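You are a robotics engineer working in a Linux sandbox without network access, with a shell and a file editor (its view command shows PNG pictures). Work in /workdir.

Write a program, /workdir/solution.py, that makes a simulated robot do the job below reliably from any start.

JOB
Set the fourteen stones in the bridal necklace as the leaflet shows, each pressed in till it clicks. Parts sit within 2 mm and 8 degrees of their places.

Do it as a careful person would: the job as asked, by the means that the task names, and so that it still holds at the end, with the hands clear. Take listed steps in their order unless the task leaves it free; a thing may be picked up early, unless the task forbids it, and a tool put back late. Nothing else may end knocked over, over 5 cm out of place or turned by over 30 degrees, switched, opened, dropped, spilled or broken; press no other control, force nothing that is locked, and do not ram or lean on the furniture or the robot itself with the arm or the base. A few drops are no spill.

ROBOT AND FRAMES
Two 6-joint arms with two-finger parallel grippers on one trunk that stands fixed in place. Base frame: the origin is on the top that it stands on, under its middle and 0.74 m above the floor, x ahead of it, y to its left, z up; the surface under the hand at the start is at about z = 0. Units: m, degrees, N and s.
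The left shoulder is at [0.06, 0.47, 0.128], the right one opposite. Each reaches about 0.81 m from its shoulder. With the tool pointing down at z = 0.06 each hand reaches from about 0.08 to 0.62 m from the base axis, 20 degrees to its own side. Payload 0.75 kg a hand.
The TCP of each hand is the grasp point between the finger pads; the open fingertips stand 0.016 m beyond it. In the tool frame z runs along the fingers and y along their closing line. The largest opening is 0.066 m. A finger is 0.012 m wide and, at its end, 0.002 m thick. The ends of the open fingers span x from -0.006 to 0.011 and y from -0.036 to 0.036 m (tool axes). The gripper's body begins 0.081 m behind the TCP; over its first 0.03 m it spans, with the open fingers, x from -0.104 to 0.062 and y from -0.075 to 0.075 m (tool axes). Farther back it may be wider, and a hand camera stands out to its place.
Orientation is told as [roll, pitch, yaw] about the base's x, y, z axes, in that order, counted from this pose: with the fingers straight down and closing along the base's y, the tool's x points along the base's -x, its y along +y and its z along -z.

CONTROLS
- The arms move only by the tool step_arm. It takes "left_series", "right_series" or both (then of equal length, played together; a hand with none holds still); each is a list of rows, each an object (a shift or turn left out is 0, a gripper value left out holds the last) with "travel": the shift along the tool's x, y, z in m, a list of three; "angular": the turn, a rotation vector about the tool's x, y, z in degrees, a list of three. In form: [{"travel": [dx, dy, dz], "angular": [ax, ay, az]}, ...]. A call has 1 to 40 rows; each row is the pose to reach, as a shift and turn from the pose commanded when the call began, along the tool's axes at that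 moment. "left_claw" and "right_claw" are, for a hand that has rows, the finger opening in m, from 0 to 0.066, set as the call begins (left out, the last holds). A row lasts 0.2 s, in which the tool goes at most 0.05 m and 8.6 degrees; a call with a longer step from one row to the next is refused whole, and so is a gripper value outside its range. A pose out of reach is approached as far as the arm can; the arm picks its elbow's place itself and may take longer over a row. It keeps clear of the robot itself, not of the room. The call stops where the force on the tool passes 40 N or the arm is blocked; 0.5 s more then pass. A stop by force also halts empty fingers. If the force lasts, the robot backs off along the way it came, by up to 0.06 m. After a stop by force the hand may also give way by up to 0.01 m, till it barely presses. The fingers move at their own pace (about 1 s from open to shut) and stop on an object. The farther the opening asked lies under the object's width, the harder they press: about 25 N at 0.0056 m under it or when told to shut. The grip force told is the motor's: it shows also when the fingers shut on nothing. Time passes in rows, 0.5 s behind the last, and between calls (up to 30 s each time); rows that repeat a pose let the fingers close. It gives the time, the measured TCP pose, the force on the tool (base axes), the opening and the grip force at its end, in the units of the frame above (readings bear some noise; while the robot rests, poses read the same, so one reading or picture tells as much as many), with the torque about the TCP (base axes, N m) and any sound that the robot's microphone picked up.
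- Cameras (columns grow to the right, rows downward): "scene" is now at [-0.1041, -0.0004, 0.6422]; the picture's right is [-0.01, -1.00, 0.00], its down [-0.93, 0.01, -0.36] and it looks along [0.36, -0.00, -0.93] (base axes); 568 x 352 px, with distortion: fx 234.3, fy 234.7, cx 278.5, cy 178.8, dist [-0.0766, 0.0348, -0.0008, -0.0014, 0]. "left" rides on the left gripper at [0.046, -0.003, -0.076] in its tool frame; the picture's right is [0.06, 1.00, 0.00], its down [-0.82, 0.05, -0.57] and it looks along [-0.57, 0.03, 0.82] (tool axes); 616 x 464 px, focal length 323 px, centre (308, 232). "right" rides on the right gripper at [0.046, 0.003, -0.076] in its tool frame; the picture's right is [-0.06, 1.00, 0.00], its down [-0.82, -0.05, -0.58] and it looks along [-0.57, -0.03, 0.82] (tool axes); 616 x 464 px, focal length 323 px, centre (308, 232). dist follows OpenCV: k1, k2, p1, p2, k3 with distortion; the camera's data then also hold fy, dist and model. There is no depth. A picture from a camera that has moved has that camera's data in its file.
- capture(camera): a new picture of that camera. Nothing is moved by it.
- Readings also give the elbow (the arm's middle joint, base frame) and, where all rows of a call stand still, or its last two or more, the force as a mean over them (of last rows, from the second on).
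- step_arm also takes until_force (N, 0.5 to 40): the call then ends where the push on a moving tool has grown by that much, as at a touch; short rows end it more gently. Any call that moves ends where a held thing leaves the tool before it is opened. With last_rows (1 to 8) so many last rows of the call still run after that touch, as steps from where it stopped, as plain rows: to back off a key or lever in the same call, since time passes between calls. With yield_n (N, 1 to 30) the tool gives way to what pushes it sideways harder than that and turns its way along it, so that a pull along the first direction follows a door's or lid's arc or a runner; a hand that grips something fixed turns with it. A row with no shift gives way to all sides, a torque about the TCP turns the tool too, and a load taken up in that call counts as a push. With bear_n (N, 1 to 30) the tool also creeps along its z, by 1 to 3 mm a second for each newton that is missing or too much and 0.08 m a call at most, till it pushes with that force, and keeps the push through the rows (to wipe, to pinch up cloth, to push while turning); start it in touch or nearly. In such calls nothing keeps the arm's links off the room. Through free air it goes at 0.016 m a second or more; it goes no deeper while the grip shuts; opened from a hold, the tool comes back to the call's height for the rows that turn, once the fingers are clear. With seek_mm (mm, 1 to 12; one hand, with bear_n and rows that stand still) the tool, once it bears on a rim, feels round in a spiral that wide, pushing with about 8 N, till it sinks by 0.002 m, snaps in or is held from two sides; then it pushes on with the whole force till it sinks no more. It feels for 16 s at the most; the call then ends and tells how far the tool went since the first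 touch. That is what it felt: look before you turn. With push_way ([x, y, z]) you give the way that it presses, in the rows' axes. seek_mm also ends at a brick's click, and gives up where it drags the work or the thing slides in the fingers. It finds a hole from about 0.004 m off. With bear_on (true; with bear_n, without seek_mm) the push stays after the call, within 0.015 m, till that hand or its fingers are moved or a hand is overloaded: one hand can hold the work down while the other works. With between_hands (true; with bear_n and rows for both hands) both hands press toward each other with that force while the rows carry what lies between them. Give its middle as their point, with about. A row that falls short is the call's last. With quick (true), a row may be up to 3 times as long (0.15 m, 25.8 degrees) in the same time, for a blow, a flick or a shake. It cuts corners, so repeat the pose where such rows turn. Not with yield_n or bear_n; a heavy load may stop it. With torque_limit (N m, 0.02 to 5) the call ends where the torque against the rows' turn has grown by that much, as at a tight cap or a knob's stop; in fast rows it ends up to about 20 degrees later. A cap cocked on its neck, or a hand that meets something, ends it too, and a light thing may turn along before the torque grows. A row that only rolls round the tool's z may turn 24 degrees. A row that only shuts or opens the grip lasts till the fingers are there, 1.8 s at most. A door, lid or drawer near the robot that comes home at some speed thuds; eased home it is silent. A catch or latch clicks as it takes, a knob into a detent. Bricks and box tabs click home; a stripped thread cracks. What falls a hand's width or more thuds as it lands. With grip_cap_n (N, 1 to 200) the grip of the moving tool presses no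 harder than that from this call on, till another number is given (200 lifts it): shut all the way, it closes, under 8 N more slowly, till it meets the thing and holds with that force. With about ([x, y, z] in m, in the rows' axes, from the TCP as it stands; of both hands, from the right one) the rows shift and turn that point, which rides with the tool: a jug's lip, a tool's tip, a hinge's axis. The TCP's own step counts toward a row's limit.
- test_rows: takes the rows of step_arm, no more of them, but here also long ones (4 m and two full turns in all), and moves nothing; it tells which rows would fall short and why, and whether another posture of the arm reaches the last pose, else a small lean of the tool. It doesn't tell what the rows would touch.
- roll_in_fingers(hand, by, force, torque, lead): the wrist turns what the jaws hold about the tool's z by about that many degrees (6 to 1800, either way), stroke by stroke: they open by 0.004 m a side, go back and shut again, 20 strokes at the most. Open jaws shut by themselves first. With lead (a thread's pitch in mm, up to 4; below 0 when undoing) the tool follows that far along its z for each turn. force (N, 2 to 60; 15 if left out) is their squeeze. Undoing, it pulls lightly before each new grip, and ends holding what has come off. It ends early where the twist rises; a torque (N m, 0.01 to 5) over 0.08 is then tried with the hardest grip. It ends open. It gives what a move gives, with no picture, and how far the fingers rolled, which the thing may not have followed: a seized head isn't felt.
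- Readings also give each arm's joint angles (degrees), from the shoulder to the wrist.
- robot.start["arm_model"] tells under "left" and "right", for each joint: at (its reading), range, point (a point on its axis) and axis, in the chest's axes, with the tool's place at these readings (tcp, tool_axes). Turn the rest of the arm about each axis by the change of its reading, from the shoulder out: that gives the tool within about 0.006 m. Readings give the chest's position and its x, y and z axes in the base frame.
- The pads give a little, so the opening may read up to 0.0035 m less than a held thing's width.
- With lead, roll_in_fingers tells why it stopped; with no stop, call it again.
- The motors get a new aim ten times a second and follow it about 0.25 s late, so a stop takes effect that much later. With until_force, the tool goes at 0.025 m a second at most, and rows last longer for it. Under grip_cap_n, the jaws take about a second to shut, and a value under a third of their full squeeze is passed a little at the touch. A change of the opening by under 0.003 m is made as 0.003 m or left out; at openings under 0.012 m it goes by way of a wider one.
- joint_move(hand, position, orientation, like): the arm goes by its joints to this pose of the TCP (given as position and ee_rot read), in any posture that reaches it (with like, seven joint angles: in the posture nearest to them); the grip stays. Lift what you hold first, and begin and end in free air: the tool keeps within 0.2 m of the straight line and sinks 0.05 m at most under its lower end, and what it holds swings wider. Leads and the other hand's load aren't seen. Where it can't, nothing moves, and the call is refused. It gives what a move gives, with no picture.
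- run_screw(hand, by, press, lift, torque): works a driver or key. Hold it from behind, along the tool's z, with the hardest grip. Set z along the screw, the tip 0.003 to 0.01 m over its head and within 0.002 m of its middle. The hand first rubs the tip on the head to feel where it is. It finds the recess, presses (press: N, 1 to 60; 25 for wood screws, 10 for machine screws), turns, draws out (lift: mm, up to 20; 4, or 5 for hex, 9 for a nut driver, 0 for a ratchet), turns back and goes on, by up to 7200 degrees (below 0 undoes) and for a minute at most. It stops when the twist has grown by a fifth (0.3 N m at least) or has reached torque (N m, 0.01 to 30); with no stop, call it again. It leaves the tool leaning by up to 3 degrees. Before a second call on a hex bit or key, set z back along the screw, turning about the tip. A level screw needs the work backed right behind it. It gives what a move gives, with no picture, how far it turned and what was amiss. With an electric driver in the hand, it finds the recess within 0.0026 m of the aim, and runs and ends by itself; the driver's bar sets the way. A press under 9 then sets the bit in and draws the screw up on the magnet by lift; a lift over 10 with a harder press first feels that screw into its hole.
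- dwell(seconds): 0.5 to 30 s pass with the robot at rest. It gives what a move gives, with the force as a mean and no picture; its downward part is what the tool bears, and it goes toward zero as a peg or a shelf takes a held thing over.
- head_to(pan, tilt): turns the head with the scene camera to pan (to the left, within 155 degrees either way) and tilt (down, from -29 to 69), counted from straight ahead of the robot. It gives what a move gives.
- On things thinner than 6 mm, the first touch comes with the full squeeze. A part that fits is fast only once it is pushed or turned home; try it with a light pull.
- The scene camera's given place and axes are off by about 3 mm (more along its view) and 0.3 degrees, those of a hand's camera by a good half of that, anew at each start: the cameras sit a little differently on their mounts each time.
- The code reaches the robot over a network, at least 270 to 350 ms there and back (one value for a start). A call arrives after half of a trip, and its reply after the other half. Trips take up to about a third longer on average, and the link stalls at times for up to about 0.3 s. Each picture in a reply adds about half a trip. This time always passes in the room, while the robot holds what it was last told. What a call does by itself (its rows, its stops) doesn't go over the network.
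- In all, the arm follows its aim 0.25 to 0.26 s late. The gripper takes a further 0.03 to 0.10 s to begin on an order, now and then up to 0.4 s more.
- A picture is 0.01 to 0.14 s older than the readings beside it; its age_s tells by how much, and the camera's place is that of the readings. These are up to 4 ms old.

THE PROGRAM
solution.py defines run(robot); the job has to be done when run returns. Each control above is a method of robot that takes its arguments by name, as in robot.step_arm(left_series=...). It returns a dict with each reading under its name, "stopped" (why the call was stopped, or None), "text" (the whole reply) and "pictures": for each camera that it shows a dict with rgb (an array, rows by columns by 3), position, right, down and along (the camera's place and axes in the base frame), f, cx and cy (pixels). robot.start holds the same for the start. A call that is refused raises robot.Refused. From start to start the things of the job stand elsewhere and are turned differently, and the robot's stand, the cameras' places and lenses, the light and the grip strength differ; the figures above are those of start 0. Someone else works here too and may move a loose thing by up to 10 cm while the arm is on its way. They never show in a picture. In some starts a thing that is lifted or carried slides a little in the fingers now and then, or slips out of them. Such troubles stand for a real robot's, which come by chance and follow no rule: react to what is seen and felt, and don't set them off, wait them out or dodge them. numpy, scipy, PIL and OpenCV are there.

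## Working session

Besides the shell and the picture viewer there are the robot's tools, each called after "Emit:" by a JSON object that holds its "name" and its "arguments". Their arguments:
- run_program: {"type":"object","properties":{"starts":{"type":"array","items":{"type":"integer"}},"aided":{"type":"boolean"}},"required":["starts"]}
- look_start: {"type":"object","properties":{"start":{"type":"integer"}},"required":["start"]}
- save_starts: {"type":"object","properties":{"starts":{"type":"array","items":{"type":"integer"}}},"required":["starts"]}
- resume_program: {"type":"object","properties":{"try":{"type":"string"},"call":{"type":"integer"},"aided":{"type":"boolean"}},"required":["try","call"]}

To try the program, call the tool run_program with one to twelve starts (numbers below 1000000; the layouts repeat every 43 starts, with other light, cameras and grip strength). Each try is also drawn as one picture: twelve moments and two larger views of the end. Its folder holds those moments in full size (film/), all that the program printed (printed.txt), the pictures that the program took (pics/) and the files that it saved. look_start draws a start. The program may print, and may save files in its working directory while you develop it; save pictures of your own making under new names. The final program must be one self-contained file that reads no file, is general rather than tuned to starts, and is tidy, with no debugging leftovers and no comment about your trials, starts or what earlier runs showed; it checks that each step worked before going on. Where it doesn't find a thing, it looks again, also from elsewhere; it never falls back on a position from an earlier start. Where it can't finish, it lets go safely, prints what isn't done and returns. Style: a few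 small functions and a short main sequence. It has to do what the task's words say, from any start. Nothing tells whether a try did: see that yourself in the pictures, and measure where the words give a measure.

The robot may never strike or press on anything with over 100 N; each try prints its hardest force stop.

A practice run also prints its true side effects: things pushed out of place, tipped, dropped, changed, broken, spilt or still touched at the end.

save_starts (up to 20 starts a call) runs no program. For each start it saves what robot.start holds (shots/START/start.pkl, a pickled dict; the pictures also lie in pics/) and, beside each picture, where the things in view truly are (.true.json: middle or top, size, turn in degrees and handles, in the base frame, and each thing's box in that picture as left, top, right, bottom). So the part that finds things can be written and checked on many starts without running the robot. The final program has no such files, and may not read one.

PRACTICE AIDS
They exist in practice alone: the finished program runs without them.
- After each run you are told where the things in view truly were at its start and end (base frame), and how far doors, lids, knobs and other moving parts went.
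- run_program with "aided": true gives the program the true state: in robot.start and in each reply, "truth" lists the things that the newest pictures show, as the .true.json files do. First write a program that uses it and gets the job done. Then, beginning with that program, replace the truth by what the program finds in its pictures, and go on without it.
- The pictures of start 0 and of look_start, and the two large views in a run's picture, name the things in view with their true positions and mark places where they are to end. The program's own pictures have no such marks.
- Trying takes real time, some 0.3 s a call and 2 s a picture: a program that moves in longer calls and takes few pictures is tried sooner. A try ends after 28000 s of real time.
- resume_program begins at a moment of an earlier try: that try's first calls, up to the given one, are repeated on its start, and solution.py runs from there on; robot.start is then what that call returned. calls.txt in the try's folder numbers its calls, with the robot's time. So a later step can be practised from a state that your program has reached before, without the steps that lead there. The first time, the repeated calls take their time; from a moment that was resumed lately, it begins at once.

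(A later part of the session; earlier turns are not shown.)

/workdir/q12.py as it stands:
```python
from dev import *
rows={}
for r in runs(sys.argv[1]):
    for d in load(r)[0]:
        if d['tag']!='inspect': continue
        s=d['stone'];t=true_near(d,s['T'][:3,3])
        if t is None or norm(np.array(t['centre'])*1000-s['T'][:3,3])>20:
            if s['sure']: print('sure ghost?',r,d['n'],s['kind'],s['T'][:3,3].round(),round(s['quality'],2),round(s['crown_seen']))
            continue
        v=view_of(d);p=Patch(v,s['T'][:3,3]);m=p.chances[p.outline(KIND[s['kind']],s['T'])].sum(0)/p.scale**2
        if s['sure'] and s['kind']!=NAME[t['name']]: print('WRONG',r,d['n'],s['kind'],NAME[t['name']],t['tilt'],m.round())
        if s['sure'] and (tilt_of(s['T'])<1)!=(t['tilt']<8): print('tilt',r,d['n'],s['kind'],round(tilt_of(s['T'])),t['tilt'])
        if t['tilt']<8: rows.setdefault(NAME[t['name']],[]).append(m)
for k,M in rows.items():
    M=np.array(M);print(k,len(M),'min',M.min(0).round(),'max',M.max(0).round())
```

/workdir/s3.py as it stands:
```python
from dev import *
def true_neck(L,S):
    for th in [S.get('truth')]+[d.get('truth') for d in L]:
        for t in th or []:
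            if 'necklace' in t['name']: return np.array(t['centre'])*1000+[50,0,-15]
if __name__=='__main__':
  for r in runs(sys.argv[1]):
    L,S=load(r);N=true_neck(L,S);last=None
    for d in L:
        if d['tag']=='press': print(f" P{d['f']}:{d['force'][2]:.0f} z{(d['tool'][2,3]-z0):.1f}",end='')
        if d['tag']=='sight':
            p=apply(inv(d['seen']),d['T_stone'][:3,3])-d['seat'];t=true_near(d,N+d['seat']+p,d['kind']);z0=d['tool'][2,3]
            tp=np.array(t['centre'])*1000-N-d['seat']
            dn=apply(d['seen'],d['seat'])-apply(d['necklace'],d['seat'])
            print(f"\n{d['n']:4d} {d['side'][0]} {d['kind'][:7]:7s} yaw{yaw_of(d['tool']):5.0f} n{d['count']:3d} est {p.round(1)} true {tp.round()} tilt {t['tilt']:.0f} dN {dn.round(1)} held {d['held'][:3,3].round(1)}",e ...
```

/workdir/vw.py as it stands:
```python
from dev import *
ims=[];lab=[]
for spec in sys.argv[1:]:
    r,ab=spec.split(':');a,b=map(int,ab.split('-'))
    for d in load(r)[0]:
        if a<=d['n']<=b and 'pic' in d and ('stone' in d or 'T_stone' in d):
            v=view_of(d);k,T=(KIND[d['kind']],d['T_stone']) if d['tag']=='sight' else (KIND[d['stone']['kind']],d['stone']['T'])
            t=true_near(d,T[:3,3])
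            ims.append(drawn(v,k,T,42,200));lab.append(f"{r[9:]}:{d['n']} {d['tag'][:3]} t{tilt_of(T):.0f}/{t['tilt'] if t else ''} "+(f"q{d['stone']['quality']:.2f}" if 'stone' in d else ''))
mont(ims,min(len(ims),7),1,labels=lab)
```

Emit:
{"name": "run_program", "arguments": {"starts": [92,96,98,99,101,102,104,105,106,108,110,111], "aided": true}}

```text
start 92: the program ran to its end; ended at 927 s after 624 calls; force stops 0; side effects: none; picture: runs/023_start92/film.png
truly, at the start (base frame, m): green square stone middle [0.421, -0.254, 0.006], turned 114.0 degrees; blue square stone middle [0.231, 0.165, 0.012], turned -19.0 degrees; blue square stone middle [0.268, 0.117, 0.006], turned -159.0 degrees; white pearl stone middle [0.417, -0.294, 0.006], turned -53.0 degrees; white pearl stone middle [0.35, -0.297, 0.006], turned -111.0 degrees; white pearl stone middle [0.132, 0.073, 0.006], turned 176.0 degrees; white pearl stone middle [0.304, 0.138, 0.006], turned -48.0 degrees; pink round stone middle [0.164, -0.103, 0.006], turned -66.0 degrees; pink round stone middle [0.23, -0.26, 0.012], turned -50.0 degrees; red oval stone middle [0.135, -0.354, 0.01], turned -76.0 degrees; red oval stone middle [0.376, 0.358, 0.006], turned -101.0 degrees; red oval stone middle [0.153, -0.288, 0.012], turned 42.0 degrees; red oval stone middle [0.433, 0.172, 0.006], turned 167.0 degrees; green pear stone middle [0.4, -0.196, 0.006], turned 95.0 degrees; bridal necklace middle [0.323, -0.03, 0.015], turned -90.0 degrees; bead mat middle [0.218, -0.297, 0.003], turned -82.0 degrees
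truly, at the end (base frame, m): blue square stone middle [0.329, -0.088, 0.02], turned 0.0 degrees; blue square stone middle [0.329, 0.027, 0.02], turned -180.0 degrees; red oval stone middle [0.27, -0.006, 0.02], turned -89.0 degrees; red oval stone middle [0.269, -0.054, 0.02], turned -90.0 degrees; red oval stone middle [0.328, -0.127, 0.02], turned 89.0 degrees; red oval stone middle [0.329, 0.067, 0.02], turned 90.0 degrees; green pear stone middle [0.236, -0.03, 0.02], turned -91.0 degrees; roller ball middle [0.24, 0.495, 0.018], turned 0.0 degrees; roller ball middle [0.24, 0.535, 0.018], turned 0.0 degrees; bead mat middle [0.217, -0.297, 0.003], turned -83.0 degrees; gold attar cap middle [0.305, 0.58, 0.017], turned 0.0 degrees; roller rack middle [0.24, 0.555, 0.008], turned -90.0 degrees; gold attar cap middle [0.36, 0.58, 0.017], turned 0.0 degrees; roller ball middle [0.24, 0.575, 0.018], turned 0.0 degrees; bead mat middle [0.289, 0.228, 0.003], turned -92.0 degrees; roller ball middle [0.24, 0.615, 0.018], turned 0.0 degrees
  624 All fourteen stones are set. | 1 setbacks 0 slips 0 presses 0 pops

start 96: the program ran to its end; ended at 946 s after 661 calls; force stops 0; side effects: none; picture: runs/023_start96/film.png
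truly, at the start (base frame, m): green square stone middle [0.123, 0.055, 0.006], turned 22.0 degrees; blue square stone middle [0.193, 0.333, 0.006], turned -30.0 degrees; blue square stone middle [0.237, 0.314, 0.006], turned -2.0 degrees; white pearl stone middle [0.268, -0.293, 0.012], turned 45.0 degrees; white pearl stone middle [0.396, -0.392, 0.006], turned -12.0 degrees; white pearl stone middle [0.389, 0.28, 0.012], turned 141.0 degrees; pink round stone middle [0.179, -0.241, 0.006], turned 39.0 degrees; red oval stone middle [0.408, -0.228, 0.006], turned -176.0 degrees; red oval stone middle [0.258, 0.377, 0.006], turned 168.0 degrees; red oval stone middle [0.437, -0.189, 0.006], turned 97.0 degrees; red oval stone middle [0.389, 0.351, 0.006], turned 156.0 degrees; green pear stone middle [0.141, -0.186, 0.006], turned -119.0 degrees; bead mat middle [0.324, 0.199, 0.003], turned -87.0 degrees; bridal necklace middle [0.323, -0.03, 0.015], turned -90.0 degrees; bead mat middle [0.293, -0.285, 0.003], turned -90.0 degrees; leaflet middle [0.592, -0.093, 0.133], turned -95.0 degrees
truly, at the end (base frame, m): green square stone middle [0.3, -0.029, 0.02], turned 0.0 degrees; blue square stone middle [0.329, 0.028, 0.02], turned 0.0 degrees; blue square stone middle [0.328, -0.087, 0.02], turned 0.0 degrees; white pearl stone middle [0.308, 0.003, 0.02], turned 133.0 degrees; pink round stone middle [0.289, -0.096, 0.02], turned 33.0 degrees; red oval stone middle [0.327, -0.126, 0.02], turned -92.0 degrees; red oval stone middle [0.329, 0.068, 0.02], turned 89.0 degrees; red oval stone middle [0.268, -0.054, 0.02], turned 89.0 degrees; red oval stone middle [0.269, -0.005, 0.02], turned 89.0 degrees; green pear stone middle [0.235, -0.029, 0.02],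 turned -92.0 degrees; roller ball middle [0.24, 0.535, 0.018], turned 0.0 degrees; bead mat middle [0.293, -0.285, 0.003], turned -90.0 degrees; gold attar cap middle [0.305, 0.58, 0.017], turned 0.0 degrees; roller rack middle [0.24, 0.555, 0.008], turned -90.0 degrees; gold attar cap middle [0.36, 0.58, 0.017], turned 0.0 degrees; roller ball middle [0.24, 0.575, 0.018], turned 0.0 degrees
  661 All fourteen stones are set. | 1 setbacks 0 slips 0 presses 0 pops

start 98: the program ran to its end; ended at 1298 s after 929 calls; force stops 0; side effects: none; picture: runs/023_start98/film.png
truly, at the start (base frame, m): green square stone middle [0.161, -0.22, 0.012], turned 80.0 degrees; blue square stone middle [0.284, 0.159, 0.012], turned 48.0 degrees; blue square stone middle [0.24, 0.186, 0.006], turned -158.0 degrees; white pearl stone middle [0.251, -0.297, 0.012], turned 139.0 degrees; white pearl stone middle [0.088, -0.188, 0.006], turned 162.0 degrees; white pearl stone middle [0.37, 0.263, 0.006], turned 31.0 degrees; white pearl stone middle [0.255, 0.383, 0.012], turned 110.0 degrees; pink round stone middle [0.266, -0.261, 0.012], turned -164.0 degrees; pink round stone middle [0.47, -0.221, 0.006], turned 18.0 degrees; red oval stone middle [0.105, -0.003, 0.006], turned 29.0 degrees; red oval stone middle [0.083, 0.086, 0.006], turned -149.0 degrees; red oval stone middle [0.291, -0.235, 0.012], turned -174.0 degrees; red oval stone middle [0.142, 0.207, 0.006], turned -143.0 degrees; green pear stone middle [0.433, -0.262, 0.006], turned -66.0 degrees; bridal necklace middle [0.273, 0.02, 0.015], turned -90.0 degrees; leaflet middle [0.5, 0.039, 0.133], turned -89.0 degrees
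truly, at the end (base frame, m): green square stone middle [0.251, 0.02, 0.02], turned 90.0 degrees; blue square stone middle [0.279, -0.037, 0.02], turned 90.0 degrees; blue square stone middle [0.279, 0.078, 0.02], turned -179.0 degrees; white pearl stone middle [0.308, 0.092, 0.02], turned 158.0 degrees; white pearl stone middle [0.309, -0.051, 0.02], turned 163.0 degrees; white pearl stone middle [0.258, 0.052, 0.02], turned 35.0 degrees; white pearl stone middle [0.258, -0.012, 0.02], turned 115.0 degrees; pink round stone middle [0.241, -0.047, 0.02], turned -157.0 degrees; pink round stone middle [0.24, 0.087, 0.02], turned 28.0 degrees; red oval stone middle [0.22, -0.004, 0.02], turned 89.0 degrees; red oval stone middle [0.279, -0.077, 0.02], turned -95.0 degrees; red oval stone middle [0.219, 0.044, 0.02], turned -90.0 degrees; red oval stone middle [0.278, 0.118, 0.02], turned -91.0 degrees; green pear stone middle [0.186, 0.02, 0.02], turned -91.0 degrees; bead mat middle [0.233, 0.312, 0.003], turned -92.0 degrees; roller ball middle [0.19, 0.545, 0.018], turned 0.0 degrees
  929 All fourteen stones are set. | 3 setbacks 0 slips 2 presses 0 pops

start 99: the program ran to its end; ended at 889 s after 613 calls; force stops 0; side effects: none; picture: runs/023_start99/film.png
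truly, at the start (base frame, m): green square stone middle [0.509, -0.249, 0.006], turned 10.0 degrees; blue square stone middle [0.171, 0.272, 0.006], turned -24.0 degrees; blue square stone middle [0.158, 0.362, 0.006], turned 109.0 degrees; white pearl stone middle [0.202, -0.136, 0.006], turned 1.0 degrees; white pearl stone middle [0.338, -0.255, 0.012], turned -14.0 degrees; white pearl stone middle [0.264, 0.328, 0.012], turned 103.0 degrees; white pearl stone middle [0.406, 0.322, 0.006], turned -149.0 degrees; pink round stone middle [0.121, -0.175, 0.006], turned -111.0 degrees; pink round stone middle [0.444, -0.186, 0.006], turned -67.0 degrees; red oval stone middle [0.27, -0.241, 0.012], turned -7.0 degrees; red oval stone middle [0.455, 0.315, 0.006], turned 174.0 degrees; red oval stone middle [0.158, -0.077, 0.006], turned -127.0 degrees; red oval stone middle [0.187, 0.164, 0.006], turned -133.0 degrees; green pear stone middle [0.198, -0.222, 0.006], turned 169.0 degrees; bead mat middle [0.317, -0.246, 0.003], turned -89.0 degrees; bridal necklace middle [0.323, 0.02, 0.015], turned -90.0 degrees
truly, at the end (base frame, m): green square stone middle [0.301, 0.021, 0.02], turned 0.0 degrees; blue square stone middle [0.329, 0.078, 0.02], turned 0.0 degrees; blue square stone middle [0.328, -0.037, 0.02], turned 90.0 degrees; white pearl stone middle [0.358, -0.051, 0.02], turned 1.0 degrees; white pearl stone middle [0.308, -0.011, 0.02], turned -13.0 degrees; white pearl stone middle [0.359, 0.092, 0.02], turned 126.0 degrees; white pearl stone middle [0.308, 0.053, 0.02], turned -148.0 degrees; pink round stone middle [0.29, -0.046, 0.02], turned -108.0 degrees; pink round stone middle [0.291, 0.088, 0.02], turned -61.0 degrees; red oval stone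 middle [0.328, -0.076, 0.02], turned -91.0 degrees; red oval stone middle [0.269, 0.045, 0.02], turned 93.0 degrees; red oval stone middle [0.269, -0.003, 0.02], turned -90.0 degrees; red oval stone middle [0.329, 0.118, 0.02], turned -89.0 degrees; green pear stone middle [0.236, 0.021, 0.02], turned -91.0 degrees; bead mat middle [0.289, 0.284, 0.003], turned -95.0 degrees; roller ball middle [0.24, 0.545, 0.018], turned 0.0 degrees
  613 All fourteen stones are set. | 1 setbacks 0 slips 0 presses 0 pops

start 101: the program ran to its end; ended at 1157 s after 792 calls; force stops 0; side effects: none; picture: runs/023_start101/film.png
truly, at the start (base frame, m): green square stone middle [0.344, -0.252, 0.012], turned -49.0 degrees; blue square stone middle [0.439, 0.15, 0.006], turned -122.0 degrees; blue square stone middle [0.163, -0.108, 0.006], turned 151.0 degrees; white pearl stone middle [0.411, -0.306, 0.006], turned 79.0 degrees; white pearl stone middle [0.442, -0.199, 0.006], turned 54.0 degrees; white pearl stone middle [0.278, 0.416, 0.006], turned 38.0 degrees; white pearl stone middle [0.351, 0.303, 0.012], turned 86.0 degrees; pink round stone middle [0.197, -0.253, 0.007], turned 90.0 degrees; pink round stone middle [0.308, -0.283, 0.012], turned 124.0 degrees; red oval stone middle [0.131, -0.185, 0.006], turned 170.0 degrees; red oval stone middle [0.072, 0.225, 0.006], turned 168.0 degrees; red oval stone middle [0.368, -0.172, 0.006], turned 60.0 degrees; red oval stone middle [0.265, 0.171, 0.012], turned 9.0 degrees; green pear stone middle [0.162, -0.266, 0.006], turned 114.0 degrees; bridal necklace middle [0.323, -0.03, 0.015], turned -90.0 degrees; bead mat middle [0.319, 0.237, 0.003], turned -99.0 degrees
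truly, at the end (base frame, m): green square stone middle [0.301, -0.029, 0.02], turned -90.0 degrees; blue square stone middle [0.329, 0.028, 0.02], turned -91.0 degrees; blue square stone middle [0.328, -0.087, 0.02], turned 179.0 degrees; white pearl stone middle [0.358, -0.101, 0.02], turned 73.0 degrees; white pearl stone middle [0.359, 0.042, 0.02], turned 52.0 degrees; white pearl stone middle [0.308, -0.061, 0.02], turned 39.0 degrees; white pearl stone middle [0.308, 0.003, 0.02], turned 79.0 degrees; pink round stone middle [0.291, 0.038, 0.02], turned 23.0 degrees; pink round stone middle [0.29, -0.096, 0.02], turned 129.0 degrees; red oval stone middle [0.328, -0.126, 0.02], turned 90.0 degrees; red oval stone middle [0.269, -0.053, 0.02], turned 88.0 degrees; red oval stone middle [0.329, 0.068, 0.02], turned 89.0 degrees; red oval stone middle [0.269, -0.005, 0.02], turned 88.0 degrees; green pear stone middle [0.236, -0.029, 0.02], turned -91.0 degrees; roller ball middle [0.24, 0.495, 0.018], turned 0.0 degrees; roller ball middle [0.24, 0.535, 0.018], turned 0.0 degrees
  792 All fourteen stones are set. | 0 setbacks 0 slips 4 presses 0 pops

start 102: the program ran to its end; ended at 1095 s after 750 calls; force stops 0; side effects: none; picture: runs/023_start102/film.png
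truly, at the start (base frame, m): green square stone middle [0.286, -0.308, 0.012], turned 127.0 degrees; blue square stone middle [0.234, 0.172, 0.006], turned 144.0 degrees; blue square stone middle [0.284, 0.349, 0.012], turned 20.0 degrees; white pearl stone middle [0.072, -0.325, 0.006], turned 90.0 degrees; white pearl stone middle [0.445, -0.352, 0.006], turned 44.0 degrees; white pearl stone middle [0.124, 0.255, 0.006], turned -42.0 degrees; white pearl stone middle [0.435, 0.358, 0.006], turned 13.0 degrees; pink round stone middle [0.124, 0.001, 0.006], turned -49.0 degrees; pink round stone middle [0.115, -0.247, 0.006], turned 51.0 degrees; red oval stone middle [0.299, -0.22, 0.012], turned 151.0 degrees; red oval stone middle [0.3, 0.223, 0.012], turned 98.0 degrees; red oval stone middle [0.343, -0.381, 0.006], turned -76.0 degrees; red oval stone middle [0.241, 0.233, 0.012], turned 105.0 degrees; green pear stone middle [0.141, -0.348, 0.006], turned 69.0 degrees; bridal necklace middle [0.273, 0.02, 0.015], turned -90.0 degrees; bead mat middle [0.243, -0.235, 0.003], turned -90.0 degrees
truly, at the end (base frame, m): green square stone middle [0.25, 0.02, 0.02], turned 90.0 degrees; blue square stone middle [0.278, 0.077, 0.02], turned -179.0 degrees; blue square stone middle [0.278, -0.038, 0.02], turned 0.0 degrees; white pearl stone middle [0.258, -0.012, 0.02], turned 87.0 degrees; white pearl stone middle [0.308, -0.052, 0.02], turned 45.0 degrees; white pearl stone middle [0.308, 0.091, 0.02], turned -47.0 degrees; white pearl stone middle [0.257, 0.052, 0.02], turned 17.0 degrees; pink round stone middle [0.24, -0.048, 0.02], turned -47.0 degrees; pink round stone middle [0.24, 0.087, 0.02], turned 57.0 degrees; red oval stone middle [0.278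, -0.077, 0.02], turned 89.0 degrees; red oval stone middle [0.219, 0.044, 0.02], turned 89.0 degrees; red oval stone middle [0.219, -0.005, 0.02], turned -88.0 degrees; red oval stone middle [0.277, 0.117, 0.02], turned 89.0 degrees; green pear stone middle [0.185, 0.019, 0.02], turned -92.0 degrees; bead mat middle [0.243, 0.275, 0.003], turned -90.0 degrees; roller ball middle [0.19, 0.545, 0.018], turned 0.0 degrees
  750 All fourteen stones are set. | 1 setbacks 0 slips 0 presses 0 pops

start 104: the program ran to its end; ended at 1109 s after 791 calls; force stops 0; side effects: none; picture: runs/023_start104/film.png
truly, at the start (base frame, m): green square stone middle [0.435, -0.319, 0.006], turned 44.0 degrees; blue square stone middle [0.176, 0.069, 0.006], turned 163.0 degrees; blue square stone middle [0.407, 0.237, 0.012], turned -102.0 degrees; white pearl stone middle [0.061, -0.176, 0.006], turned 172.0 degrees; white pearl stone middle [0.204, -0.294, 0.009], turned 91.0 degrees; pink round stone middle [0.322, -0.289, 0.012], turned -30.0 degrees; red oval stone middle [0.311, -0.382, 0.012], turned 123.0 degrees; red oval stone middle [0.297, 0.267, 0.012], turned 50.0 degrees; red oval stone middle [0.091, -0.323, 0.006], turned -103.0 degrees; red oval stone middle [0.435, 0.278, 0.012], turned 8.0 degrees; green pear stone middle [0.103, -0.066, 0.006], turned -3.0 degrees; bead mat middle [0.361, 0.221, 0.003], turned -106.0 degrees; bridal necklace middle [0.323, -0.03, 0.015], turned -90.0 degrees; bead mat middle [0.296, -0.313, 0.003], turned -85.0 degrees; leaflet middle [0.604, -0.133, 0.133], turned -86.0 degrees; glass bangle pack middle [0.68, 0.31, 0.043], turned -10.0 degrees
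truly, at the end (base frame, m): green square stone middle [0.301, -0.031, 0.02], turned 0.0 degrees; blue square stone middle [0.329, -0.088, 0.02], turned -91.0 degrees; red oval stone middle [0.269, -0.007, 0.02], turned 90.0 degrees; red oval stone middle [0.329, -0.128, 0.02], turned 90.0 degrees; red oval stone middle [0.328, 0.066, 0.02], turned -93.0 degrees; red oval stone middle [0.269, -0.055, 0.02], turned 90.0 degrees; green pear stone middle [0.236, -0.031, 0.02], turned -90.0 degrees; bead mat middle [0.296, -0.313, 0.003], turned -85.0 degrees; gold attar cap middle [0.305, 0.58, 0.017], turned 0.0 degrees; roller rack middle [0.24, 0.555, 0.008], turned -90.0 degrees; gold attar cap middle [0.36, 0.58, 0.017], turned 0.0 degrees; bead mat middle [0.361, 0.221, 0.003], turned -106.0 degrees; roller ball middle [0.24, 0.615, 0.018], turned 0.0 degrees; gold attar cap middle [0.305, 0.635, 0.017], turned 0.0 degrees; gold attar cap middle [0.36, 0.635, 0.017], turned 0.0 degrees; glass bangle pack middle [0.65, 0.39, 0.055], turned -60.0 degrees
  791 All fourteen stones are set. | 0 setbacks 0 slips 0 presses 0 pops

start 105: the program ran to its end; ended at 1236 s after 829 calls; force stops 0; side effects: none; picture: runs/023_start105/film.png
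truly, at the start (base frame, m): green square stone middle [0.284, -0.26, 0.012], turned 58.0 degrees; blue square stone middle [0.316, 0.147, 0.009], turned -44.0 degrees; blue square stone middle [0.378, 0.149, 0.006], turned 8.0 degrees; white pearl stone middle [0.274, -0.314, 0.012], turned 131.0 degrees; white pearl stone middle [0.131, 0.363, 0.006], turned 107.0 degrees; white pearl stone middle [0.237, 0.312, 0.007], turned -169.0 degrees; red oval stone middle [0.143, -0.008, 0.006], turned 143.0 degrees; red oval stone middle [0.429, 0.159, 0.006], turned -64.0 degrees; red oval stone middle [0.394, -0.217, 0.006], turned 130.0 degrees; red oval stone middle [0.264, 0.173, 0.012], turned -24.0 degrees; green pear stone middle [0.077, -0.323, 0.006], turned 108.0 degrees; bridal necklace middle [0.323, -0.03, 0.015], turned -90.0 degrees; bead mat middle [0.259, 0.228, 0.003], turned -82.0 degrees; leaflet middle [0.567, 0.032, 0.133], turned -89.0 degrees; bead mat middle [0.336, -0.333, 0.003], turned -101.0 degrees; glass bangle pack middle [0.68, 0.31, 0.043], turned -10.0 degrees
truly, at the end (base frame, m): green square stone middle [0.301, -0.029, 0.02], turned 90.0 degrees; blue square stone middle [0.329, 0.028, 0.02], turned -90.0 degrees; blue square stone middle [0.329, -0.087, 0.02], turned 0.0 degrees; white pearl stone middle [0.308, -0.061, 0.02], turned -56.0 degrees; white pearl stone middle [0.308, 0.003, 0.02], turned 125.0 degrees; pink round stone middle [0.291, 0.038, 0.02], turned -47.0 degrees; pink round stone middle [0.29, -0.096, 0.02], turned -98.0 degrees; red oval stone middle [0.269, -0.053, 0.02], turned 89.0 degrees; red oval stone middle [0.269, -0.005, 0.02], turned -89.0 degrees; red oval stone middle [0.328, -0.126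, 0.02], turned 90.0 degrees; red oval stone middle [0.329, 0.068, 0.02], turned -85.0 degrees; green pear stone middle [0.236, -0.029, 0.02], turned -92.0 degrees; roller ball middle [0.24, 0.495, 0.018], turned 0.0 degrees; bead mat middle [0.336, -0.333, 0.003], turned -101.0 degrees; roller ball middle [0.24, 0.535, 0.018], turned 0.0 degrees; gold attar cap middle [0.305, 0.58, 0.017], turned 0.0 degrees
  829 All fourteen stones are set. | 2 setbacks 0 slips 1 presses 0 pops

start 106: the program ran to its end; ended at 1043 s after 692 calls; force stops 0; side effects: none; picture: runs/023_start106/film.png
truly, at the start (base frame, m): green square stone middle [0.256, -0.345, 0.006], turned 147.0 degrees; blue square stone middle [0.161, 0.27, 0.012], turned -129.0 degrees; blue square stone middle [0.385, 0.193, 0.006], turned 44.0 degrees; white pearl stone middle [0.35, -0.281, 0.006], turned -53.0 degrees; white pearl stone middle [0.369, -0.133, 0.006], turned -159.0 degrees; white pearl stone middle [0.084, 0.075, 0.006], turned -170.0 degrees; white pearl stone middle [0.379, 0.269, 0.006], turned 169.0 degrees; pink round stone middle [0.37, -0.18, 0.006], turned -83.0 degrees; pink round stone middle [0.412, -0.202, 0.006], turned 77.0 degrees; red oval stone middle [0.243, -0.264, 0.012], turned 82.0 degrees; red oval stone middle [0.179, 0.295, 0.012], turned 64.0 degrees; red oval stone middle [0.245, -0.222, 0.012], turned 80.0 degrees; red oval stone middle [0.208, 0.327, 0.012], turned -21.0 degrees; green pear stone middle [0.066, -0.326, 0.006], turned 168.0 degrees; bridal necklace middle [0.273, 0.02, 0.015], turned -90.0 degrees; bead mat middle [0.232, -0.23, 0.003], turned -90.0 degrees
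truly, at the end (base frame, m): green square stone middle [0.25, 0.021, 0.02], turned 180.0 degrees; blue square stone middle [0.278, 0.078, 0.02], turned -90.0 degrees; blue square stone middle [0.278, -0.037, 0.02], turned 0.0 degrees; white pearl stone middle [0.308, -0.051, 0.02], turned -57.0 degrees; white pearl stone middle [0.258, -0.011, 0.02], turned -169.0 degrees; white pearl stone middle [0.308, 0.092, 0.02], turned -173.0 degrees; white pearl stone middle [0.258, 0.053, 0.02], turned 166.0 degrees; pink round stone middle [0.24, -0.047, 0.02], turned -83.0 degrees; pink round stone middle [0.24, 0.088, 0.02], turned 76.0 degrees; red oval stone middle [0.278, -0.076, 0.02], turned 88.0 degrees; red oval stone middle [0.278, 0.118, 0.02], turned 88.0 degrees; red oval stone middle [0.219, -0.003, 0.02], turned 90.0 degrees; red oval stone middle [0.219, 0.045, 0.02], turned -91.0 degrees; green pear stone middle [0.185, 0.021, 0.02], turned -88.0 degrees; bead mat middle [0.237, 0.301, 0.003], turned -106.0 degrees; roller ball middle [0.19, 0.545, 0.018], turned 0.0 degrees
  692 All fourteen stones are set. | 0 setbacks 0 slips 0 presses 0 pops

start 108: the program ran to its end; ended at 1145 s after 762 calls; force stops 0; side effects: none; picture: runs/023_start108/film.png
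truly, at the start (base frame, m): green square stone middle [0.476, -0.262, 0.006], turned -119.0 degrees; blue square stone middle [0.383, 0.163, 0.006], turned -66.0 degrees; blue square stone middle [0.358, 0.254, 0.006], turned 49.0 degrees; white pearl stone middle [0.415, -0.197, 0.006], turned 66.0 degrees; white pearl stone middle [0.135, -0.048, 0.006], turned 101.0 degrees; white pearl stone middle [0.143, 0.047, 0.006], turned -163.0 degrees; white pearl stone middle [0.467, 0.351, 0.006], turned -89.0 degrees; pink round stone middle [0.152, -0.333, 0.006], turned -172.0 degrees; pink round stone middle [0.387, -0.174, 0.007], turned 92.0 degrees; red oval stone middle [0.335, -0.151, 0.01], turned -14.0 degrees; red oval stone middle [0.151, 0.37, 0.009], turned -85.0 degrees; red oval stone middle [0.128, -0.154, 0.006], turned -119.0 degrees; red oval stone middle [0.246, 0.287, 0.012], turned 168.0 degrees; green pear stone middle [0.291, -0.256, 0.012], turned 95.0 degrees; bridal necklace middle [0.323, 0.02, 0.015], turned -90.0 degrees; bead mat middle [0.293, -0.235, 0.003], turned -90.0 degrees
truly, at the end (base frame, m): green square stone middle [0.301, 0.02, 0.02], turned -89.0 degrees; blue square stone middle [0.328, 0.078, 0.02], turned -89.0 degrees; blue square stone middle [0.33, -0.038, 0.02], turned 1.0 degrees; white pearl stone middle [0.36, -0.051, 0.02], turned 78.0 degrees; white pearl stone middle [0.309, -0.012, 0.02], turned 98.0 degrees; white pearl stone middle [0.358, 0.092, 0.02], turned -166.0 degrees; white pearl stone middle [0.308, 0.052, 0.02], turned -87.0 degrees; pink round stone middle [0.291, -0.048, 0.02], turned -159.0 degrees; pink round stone middle [0.29, 0.087, 0.02], turned 84.0 degrees; red oval stone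 middle [0.33, -0.077, 0.02], turned -89.0 degrees; red oval stone middle [0.269, 0.043, 0.02], turned 91.0 degrees; red oval stone middle [0.27, -0.005, 0.02], turned -91.0 degrees; red oval stone middle [0.327, 0.117, 0.02], turned 91.0 degrees; green pear stone middle [0.236, 0.019, 0.02], turned -89.0 degrees; roller ball middle [0.24, 0.545, 0.018], turned 0.0 degrees; bead mat middle [0.216, 0.302, 0.003], turned -72.0 degrees
  762 All fourteen stones are set. | 0 setbacks 0 slips 1 presses 1 pops

start 110: the program ran to its end; ended at 1180 s after 787 calls; force stops 0; side effects: none; picture: runs/023_start110/film.png
truly, at the start (base frame, m): green square stone middle [0.099, -0.145, 0.006], turned 143.0 degrees; blue square stone middle [0.359, 0.269, 0.012], turned -139.0 degrees; blue square stone middle [0.389, 0.352, 0.007], turned 99.0 degrees; white pearl stone middle [0.064, -0.18, 0.006], turned 74.0 degrees; white pearl stone middle [0.204, -0.344, 0.006], turned -174.0 degrees; white pearl stone middle [0.223, 0.167, 0.006], turned -90.0 degrees; white pearl stone middle [0.118, 0.011, 0.006], turned -40.0 degrees; pink round stone middle [0.404, -0.122, 0.006], turned 139.0 degrees; pink round stone middle [0.41, -0.17, 0.006], turned -36.0 degrees; red oval stone middle [0.114, -0.085, 0.006], turned 16.0 degrees; red oval stone middle [0.03, 0.154, 0.006], turned 69.0 degrees; red oval stone middle [0.362, -0.204, 0.006], turned -48.0 degrees; red oval stone middle [0.237, 0.398, 0.006], turned 140.0 degrees; green pear stone middle [0.157, -0.288, 0.011], turned -20.0 degrees; bridal necklace middle [0.273, 0.02, 0.015], turned -90.0 degrees; bead mat middle [0.243, -0.235, 0.003], turned -90.0 degrees
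truly, at the end (base frame, m): green square stone middle [0.25, 0.019, 0.02], turned -180.0 degrees; blue square stone middle [0.277, 0.077, 0.02], turned -179.0 degrees; blue square stone middle [0.278, -0.038, 0.02], turned 91.0 degrees; white pearl stone middle [0.257, -0.013, 0.02], turned 85.0 degrees; white pearl stone middle [0.308, -0.052, 0.02], turned -174.0 degrees; white pearl stone middle [0.257, 0.051, 0.02], turned -95.0 degrees; white pearl stone middle [0.307, 0.091, 0.02], turned -41.0 degrees; pink round stone middle [0.24, -0.048, 0.02], turned 133.0 degrees; pink round stone middle [0.239, 0.087, 0.02], turned -31.0 degrees; red oval stone middle [0.219, -0.005, 0.02], turned 88.0 degrees; red oval stone middle [0.277, 0.117, 0.02], turned 89.0 degrees; red oval stone middle [0.278, -0.077, 0.02], turned -91.0 degrees; red oval stone middle [0.218, 0.043, 0.02], turned 90.0 degrees; green pear stone middle [0.185, 0.019, 0.02], turned -90.0 degrees; bead mat middle [0.29, 0.303, 0.003], turned -91.0 degrees; roller ball middle [0.19, 0.545, 0.018], turned 0.0 degrees
  787 All fourteen stones are set. | 3 setbacks 0 slips 1 presses 0 pops

start 111: the program ran to its end; ended at 1193 s after 824 calls; force stops 0; side effects: none; picture: runs/023_start111/film.png
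truly, at the start (base frame, m): green square stone middle [0.444, -0.329, 0.006], turned -122.0 degrees; blue square stone middle [0.342, 0.293, 0.012], turned 178.0 degrees; blue square stone middle [0.386, 0.128, 0.006], turned 156.0 degrees; white pearl stone middle [0.258, -0.27, 0.012], turned -164.0 degrees; white pearl stone middle [0.156, -0.078, 0.006], turned 94.0 degrees; white pearl stone middle [0.375, 0.37, 0.006], turned -3.0 degrees; pink round stone middle [0.436, -0.243, 0.006], turned 131.0 degrees; pink round stone middle [0.234, -0.239, 0.012], turned -171.0 degrees; red oval stone middle [0.14, -0.307, 0.006], turned -22.0 degrees; red oval stone middle [0.43, 0.158, 0.006], turned 72.0 degrees; red oval stone middle [0.304, -0.307, 0.012], turned 69.0 degrees; red oval stone middle [0.112, 0.112, 0.006], turned -67.0 degrees; green pear stone middle [0.38, -0.358, 0.01], turned 2.0 degrees; bridal necklace middle [0.323, -0.03, 0.015], turned -90.0 degrees; bead mat middle [0.291, -0.297, 0.003], turned -90.0 degrees; bead mat middle [0.293, 0.225, 0.003], turned -90.0 degrees
truly, at the end (base frame, m): green square stone middle [0.3, -0.03, 0.02], turned -90.0 degrees; blue square stone middle [0.328, -0.087, 0.02], turned 180.0 degrees; blue square stone middle [0.329, 0.028, 0.02], turned 179.0 degrees; white pearl stone middle [0.307, -0.062, 0.02], turned -138.0 degrees; white pearl stone middle [0.308, 0.002, 0.02], turned 2.0 degrees; pink round stone middle [0.29, 0.038, 0.02], turned 128.0 degrees; red oval stone middle [0.269, -0.005, 0.02], turned -91.0 degrees; red oval stone middle [0.269, -0.053, 0.02], turned 89.0 degrees; red oval stone middle [0.327, -0.127, 0.02], turned 90.0 degrees; red oval stone middle [0.329, 0.067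, 0.02], turned -93.0 degrees; green pear stone middle [0.235, -0.029, 0.02], turned -91.0 degrees; roller ball middle [0.24, 0.495, 0.018], turned 0.0 degrees; roller ball middle [0.24, 0.535, 0.018], turned 0.0 degrees; bead mat middle [0.287, -0.296, 0.003], turned -92.0 degrees; gold attar cap middle [0.305, 0.58, 0.017], turned 0.0 degrees; roller rack middle [0.24, 0.555, 0.008], turned -90.0 degrees
  824 All fourteen stones are set. | 3 setbacks 0 slips 3 presses 1 pops
```

```bash
cd /workdir && for r in runs/023_*; do echo "== $r"; grep -v -E "  (pick|down|insert|press) |cal |calls|All four" $r/notes.txt | cut -c1-200; done; python q12.py 023 | grep -v "^tilt"; python tr.py 021_start0 775 800 | grep -v " step "; python vw.py 021_start0:780-800
```

```text
== runs/023_start101
== runs/023_start102
  289 Trying again: the fingers missed the pearl.
  463   gone pearl [  68. -329.    5.] 0.66
== runs/023_start104
== runs/023_start105
  484 Trying again: the fingers missed the pearl.
  497    call 497 step_arm head pan, tilt: [0.1, 58.0] 
  497 Trying again: the left arm was stopped.
== runs/023_start106
  292   gone pearl [ 371. -130.    8.] 0.42
== runs/023_start108
  177   gone pearl [227.  13.  23.] 0.42
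  554    call 554 step_arm heard: pop pop
== runs/023_start110
  244    call 244 step_arm stopped in row 1 (left hand): the held thing left the tool; the commanded pose is now the measured one 
  244 Trying again: the left arm was stopped.
  346 Trying again: the pearl does not go into its seat.
  728 Trying again: the fingers missed the red oval.
== runs/023_start111
  332 Trying again: the right arm cannot reach down.
  499    call 499 step_arm heard: pop pop
  687    call 687 step_arm stopped in row 2 (right hand): the held thing left the tool; the commanded pose is now the measured one 
  688 Trying again: the right arm was stopped.
  765    call 765 step_arm stopped in row 2 (right hand): the held thing left the tool; the commanded pose is now the measured one 
  766 Trying again: the right arm was stopped.
== runs/023_start92
  442 Trying again: the fingers missed the red oval.
== runs/023_start96
  248 Trying again: the pearl is not where it was.
  431   gone pearl [ 272. -293.   12.] -0.78
== runs/023_start98
  327 Trying again: the pearl did not click.
  587 Trying again: a finger came down on something.
  609 Trying again: the fingers missed the pearl.
== runs/023_start99
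  566 Trying again: the red oval is not where it was.
  575   gone red oval [461. 320.   6.] -0.96
green square 15 min [  1.   0.  18.   0.   0. 159.   0.   0.] max [ 39.  21.  88.   1.   0. 186.   0.  19.]
blue square 35 min [  0.  19.   0.   0. 131.   0.   3.  10.] max [ 18.  76.  40.   4. 185.   0.  27.  29.]
pink round 32 min [ 0.  0. 14.  1.  0.  0. 94.  4.] max [ 13.  16.  89.  45.   0.   0. 146.  35.]
pearl 78 min [  0.   0.   4.   0.   0.   0.   0. 101.] max [ 26.  21. 105.   4.   2.   0.   3. 162.]
red oval 65 min [  0.   0.  34. 158.   0.   0.   0.   0.] max [ 14.  20. 107. 200.   0.   0.   9.  38.]
green pear 20 min [  3.   0.  74.   0.   0. 287.   0.   1.] max [ 99.  26. 172.   2.   0. 435.   1.  48.]
778 inspect [191. -60.  90.] yaw 1 lean 0 lag [-0.3 -0.1  0.3  0.6 -0.2 -0.5] red oval [189. -49.  19.] t168 q0.90 c0 lv12 | red oval [187. -48.  18.] t180
783 inspect [222. -55.  81.] yaw -179 lean -30 lag [-0.3 -0.1  0.3  0.6 -0.2 -0.5] pearl [186. -50.  18.] t0 q0.57 c103 lv12 | red oval [187. -48.  18.] t180
790 inspect [174.  21.  95.] yaw -3 lean 1 lag [ 0.5  0.2  0.9  0.4 -0.4 -0.5] green pear [189.  22.  21.] t0 q0.94 c381 lv15 | green pear [186.  19.  20.] t0
795 inspect [201.  15.  85.] yaw 177 lean -30 lag [ 0.5  0.2  0.9  0.4 -0.4 -0.5] green pear [185.  20.  21.] t0 q0.43 c307 lv15 | green pear [186.  19.  20.] t0
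800 search  [227.  92. 246.] yaw 94 lean -2 lag [ 0.5  0.2  0.9  0.4 -0.4 -0.5]
```

View /workdir/pics/m.png

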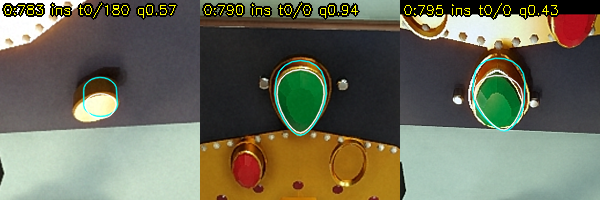

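```bash
cd /workdir && f() { echo "== $*"; python tr.py 023_start$1 $2 $3 | cut -c1-210; }; f 108 535 575 | grep -v " step " ; f 108 550 555;  f 111 480 520 | grep -v " step "; f 111 495 500
```

```text
== 108 535 575
537 hover   [235. -15.  52.] yaw 75 lean -1 lag [-0.1  0.2  0.6  0.3 -0.4 -0.5] red oval [238. -25.  18.] t0 q0.78 c179 lv12 | red oval [236. -24.  18.] t0
541 tap     [238. -22.  29.] yaw 81 lean 0 lag [-0.2  0.2  0.7  0.3 -0.5 -0.4] red oval [238. -24.  18.] t0 q0.69 c167 lv12 | red oval [236. -24.  18.] t0
543 shut    [239. -23.  33.] yaw 77 lean 0 lag [-0.2  0.2  0.7  0.3 -0.4 -0.3]
549 sight   [332. -78.  59.] yaw -0 lean 0 lag [-0.2  0.2  0.9 -0.1 -0.6 -0.4] n57 w0 est [ 1.1 -0.6 43.3] true [ 0.  1. 45.] t0 dN [-0.7  0.4 -0.2] held [ 3.1 -0.  16.5]
553 sight   [332. -80.  38.] yaw -2 lean -1 lag [-0.2  0.3  0.8 -0.1 -0.5 -0.4] n50 w0 est [-1.3  0.1 24.1] true [ 0. -1. 20.] t0 dN [-0.6 -1.   2.8] held [ 1.9 -0.1 16.4]
554 heard   pop
556 sight   [334. -84.  39.] yaw -0 lean -0 lag [-0.2  0.2  0.9 -0.1 -0.6 -0.4] n37 w0 est [ 1.4 -5.3 24. ] true [ 1. -5. 24.] t4 dN [-0.1 -0.2  0.3] held [ 4.3  0.1 11. ]
558 sight   [333. -79.  36.] yaw 1 lean -0 lag [-0.2  0.2  1.  -0.1 -0.6 -0.3] n57 w0 est [ 0.7  0.5 22.1] true [ 0. -0. 22.] t4 dN [-0.5 -1.1  0.2] held [ 2.5  0.1 14.6]
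559 heard   snap
559 press   [332. -79.  35.] yaw 1 lean -1 lag [-0.2  0.2  1.  -0.1 -0.6 -0.3]
567 sight   [332. -79.  57.] yaw 1 lean -0 lag [-0.2  0.4  0.5  0.1 -0.4 -0.4] n91 w0 est [-0.3  0.  22.1] true [ 0. -1. 20.] t0 dN [-0.2 -1.3  0.2] held [ 2.7  0.1 14.1]
572 press   [333. -80.  43.] yaw 1 lean -0 lag [-0.2  0.3  0.7  0.1 -0.5 -0.4]
573 press   [333. -80.  43.] yaw 1 lean -0 lag [-0.2  0.3  0.7  0.1 -0.5 -0.4]
574 press   [333. -80.  43.] yaw 1 lean -0 lag [-0.2  0.3  0.7  0.1 -0.5 -0.4]
575 press   [333. -80.  43.] yaw 1 lean -0 lag [-0.2  0.3  0.7  0.1 -0.5 -0.4]
== 108 550 555
550 step    r [328.9 -79.5  41.9] [-0.7, -0.8, 0.8] F [0.3, 0.6, 1.7] o 12.6  
551 step    r [329.1 -79.1  38.4] [-0.6, -0.9, 0.8] F [-0.8, 0.3, 6.2] o 12.3  
552 step    r [330.5 -77.1  38. ] [0.1, -1.3, 0.8] F [1.3, 3.9, 4.0] o 12.3  
553 sight   [332. -80.  38.] yaw -2 lean -1 lag [-0.2  0.3  0.8 -0.1 -0.5 -0.4] n50 w0 est [-1.3  0.1 24.1] true [ 0. -1. 20.] t0 dN [-0.6 -1.   2.8] held [ 1.9 -0.1 16.4]
554 step    r [332.  -81.4  40.1] [-0.9, -0.7, 2.2] F [-0.7, 0.4, 1.1] o 12.6  
554 heard   pop
555 step    r [331.9 -81.4  39. ] [-0.7, -0.8, 2.3] F [-0.8, -1.2, 13.4] o 12.6  
== 111 480 520
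480 hover   [118. 114.  38.] yaw 24 lean -0 lag [-0.3  0.4  0.9  0.4 -0.3 -0.3] red oval [113. 113.   6.] t0 q0.78 c174 lv0 | red oval [112. 112.   6.] t0
483 tap     [117. 115.  18.] yaw 21 lean -0 lag [-0.2  0.5  0.7  0.4 -0.2 -0.2] red oval [113. 113.   8.] t0 q0.77 c172 lv1 | red oval [112. 112.   6.] t0
485 shut    [115. 116.  21.] yaw 21 lean -0 lag [-0.2  0.7  0.3  0.5  0.  -0.3]
491 sight   [329.  64.  57.] yaw -0 lean 1 lag [-0.3  0.5  0.5 -0.2 -0.  -0.2] n75 w0 est [-3.3 -2.2 42.5] true [-3. -3. 43.] t1 dN [ 0.7  0.2 -0.5] held [ 2.8 -0.  15.6]
494 sight   [333.  69.  38.] yaw -3 lean 0 lag [-0.3  0.4  0.7 -0.2 -0.1 -0.1] n62 w0 est [ 0.6  2.8 24. ] true [ 1.  2. 24.] t0 dN [ 0.7  0.5 -0.4] held [ 2.7  0.2 15.5]
496 sight   [331.  67.  36.] yaw -4 lean 0 lag [-0.4  0.5  0.6 -0.2 -0.  -0.1] n64 w0 est [ 0.5  0.2 22.1] true [ 0.  0. 22.] t0 dN [-0.9  0.5 -0.5] held [ 3.1  0.3 14.8]
497 press   [331.  67.  36.] yaw -4 lean 0 lag [-0.4  0.5  0.6 -0.2 -0.  -0.1]
498 heard   snap
498 press   [331.  67.  35.] yaw -4 lean 0 lag [-0.4  0.5  0.6 -0.2 -0.  -0.1]
499 heard   pop
506 sight   [333.  67.  58.] yaw -4 lean 0 lag [-0.2  0.4  0.9 -0.2 -0.2 -0.1] n105 w0 est [ 0.4  0.  22.1] true [-1.  0. 22.] t0 dN [-0.8  0.8 -0.5] held [ 3.2  0.2 14.5]
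510 heard   snap
510 press   [329.  67.  45.] yaw -4 lean 0 lag [-0.3  0.5  0.6 -0.2 -0.1 -0. ]
517 sight   [330.  28.  57.] yaw -5 lean -0 lag [-0.3  0.8  0.1 -0.1  0.  -0.2] n143 w0 est [-1.3  0.3 22. ] true [-0.  0. 20.] t0 dN [ 0.   0.4 -0.2] held [ 3.2  0.2 14.5]
== 111 495 500
495 step    l [332.5  66.2  35. ] [1.8, -0.8, -7.9] F [-0.3, -1.1, 3.3] o 12.3  
496 sight   [331.  67.  36.] yaw -4 lean 0 lag [-0.4  0.5  0.6 -0.2 -0.  -0.1] n64 w0 est [ 0.5  0.2 22.1] true [ 0.  0. 22.] t0 dN [-0.9  0.5 -0.5] held [ 3.1  0.3 14.8]
497 step    l [332.3  66.3  34.5] [1.9, -0.7, -8.1] F [0.3, 0.3, 16.6] o 12.3  
497 press   [331.  67.  36.] yaw -4 lean 0 lag [-0.4  0.5  0.6 -0.2 -0.  -0.1]
498 step    l [332.3  66.2  34.4] [1.8, -0.6, -8.3] F [-0.1, -0.4, 19.3] o 12.3  
498 heard   snap
498 press   [331.  67.  35.] yaw -4 lean 0 lag [-0.4  0.5  0.6 -0.2 -0.  -0.1]
499 step    l [332.6  65.8  35.1] [1.7, -0.6, -8.5] F [-0.2, -1.7, 6.3] o 12.6  
499 heard   pop
500 step    l [332.6  66.3  34.4] [1.7, -0.7, -8.5] F [1.4, -0.1, 1.4] o 29.4  
```

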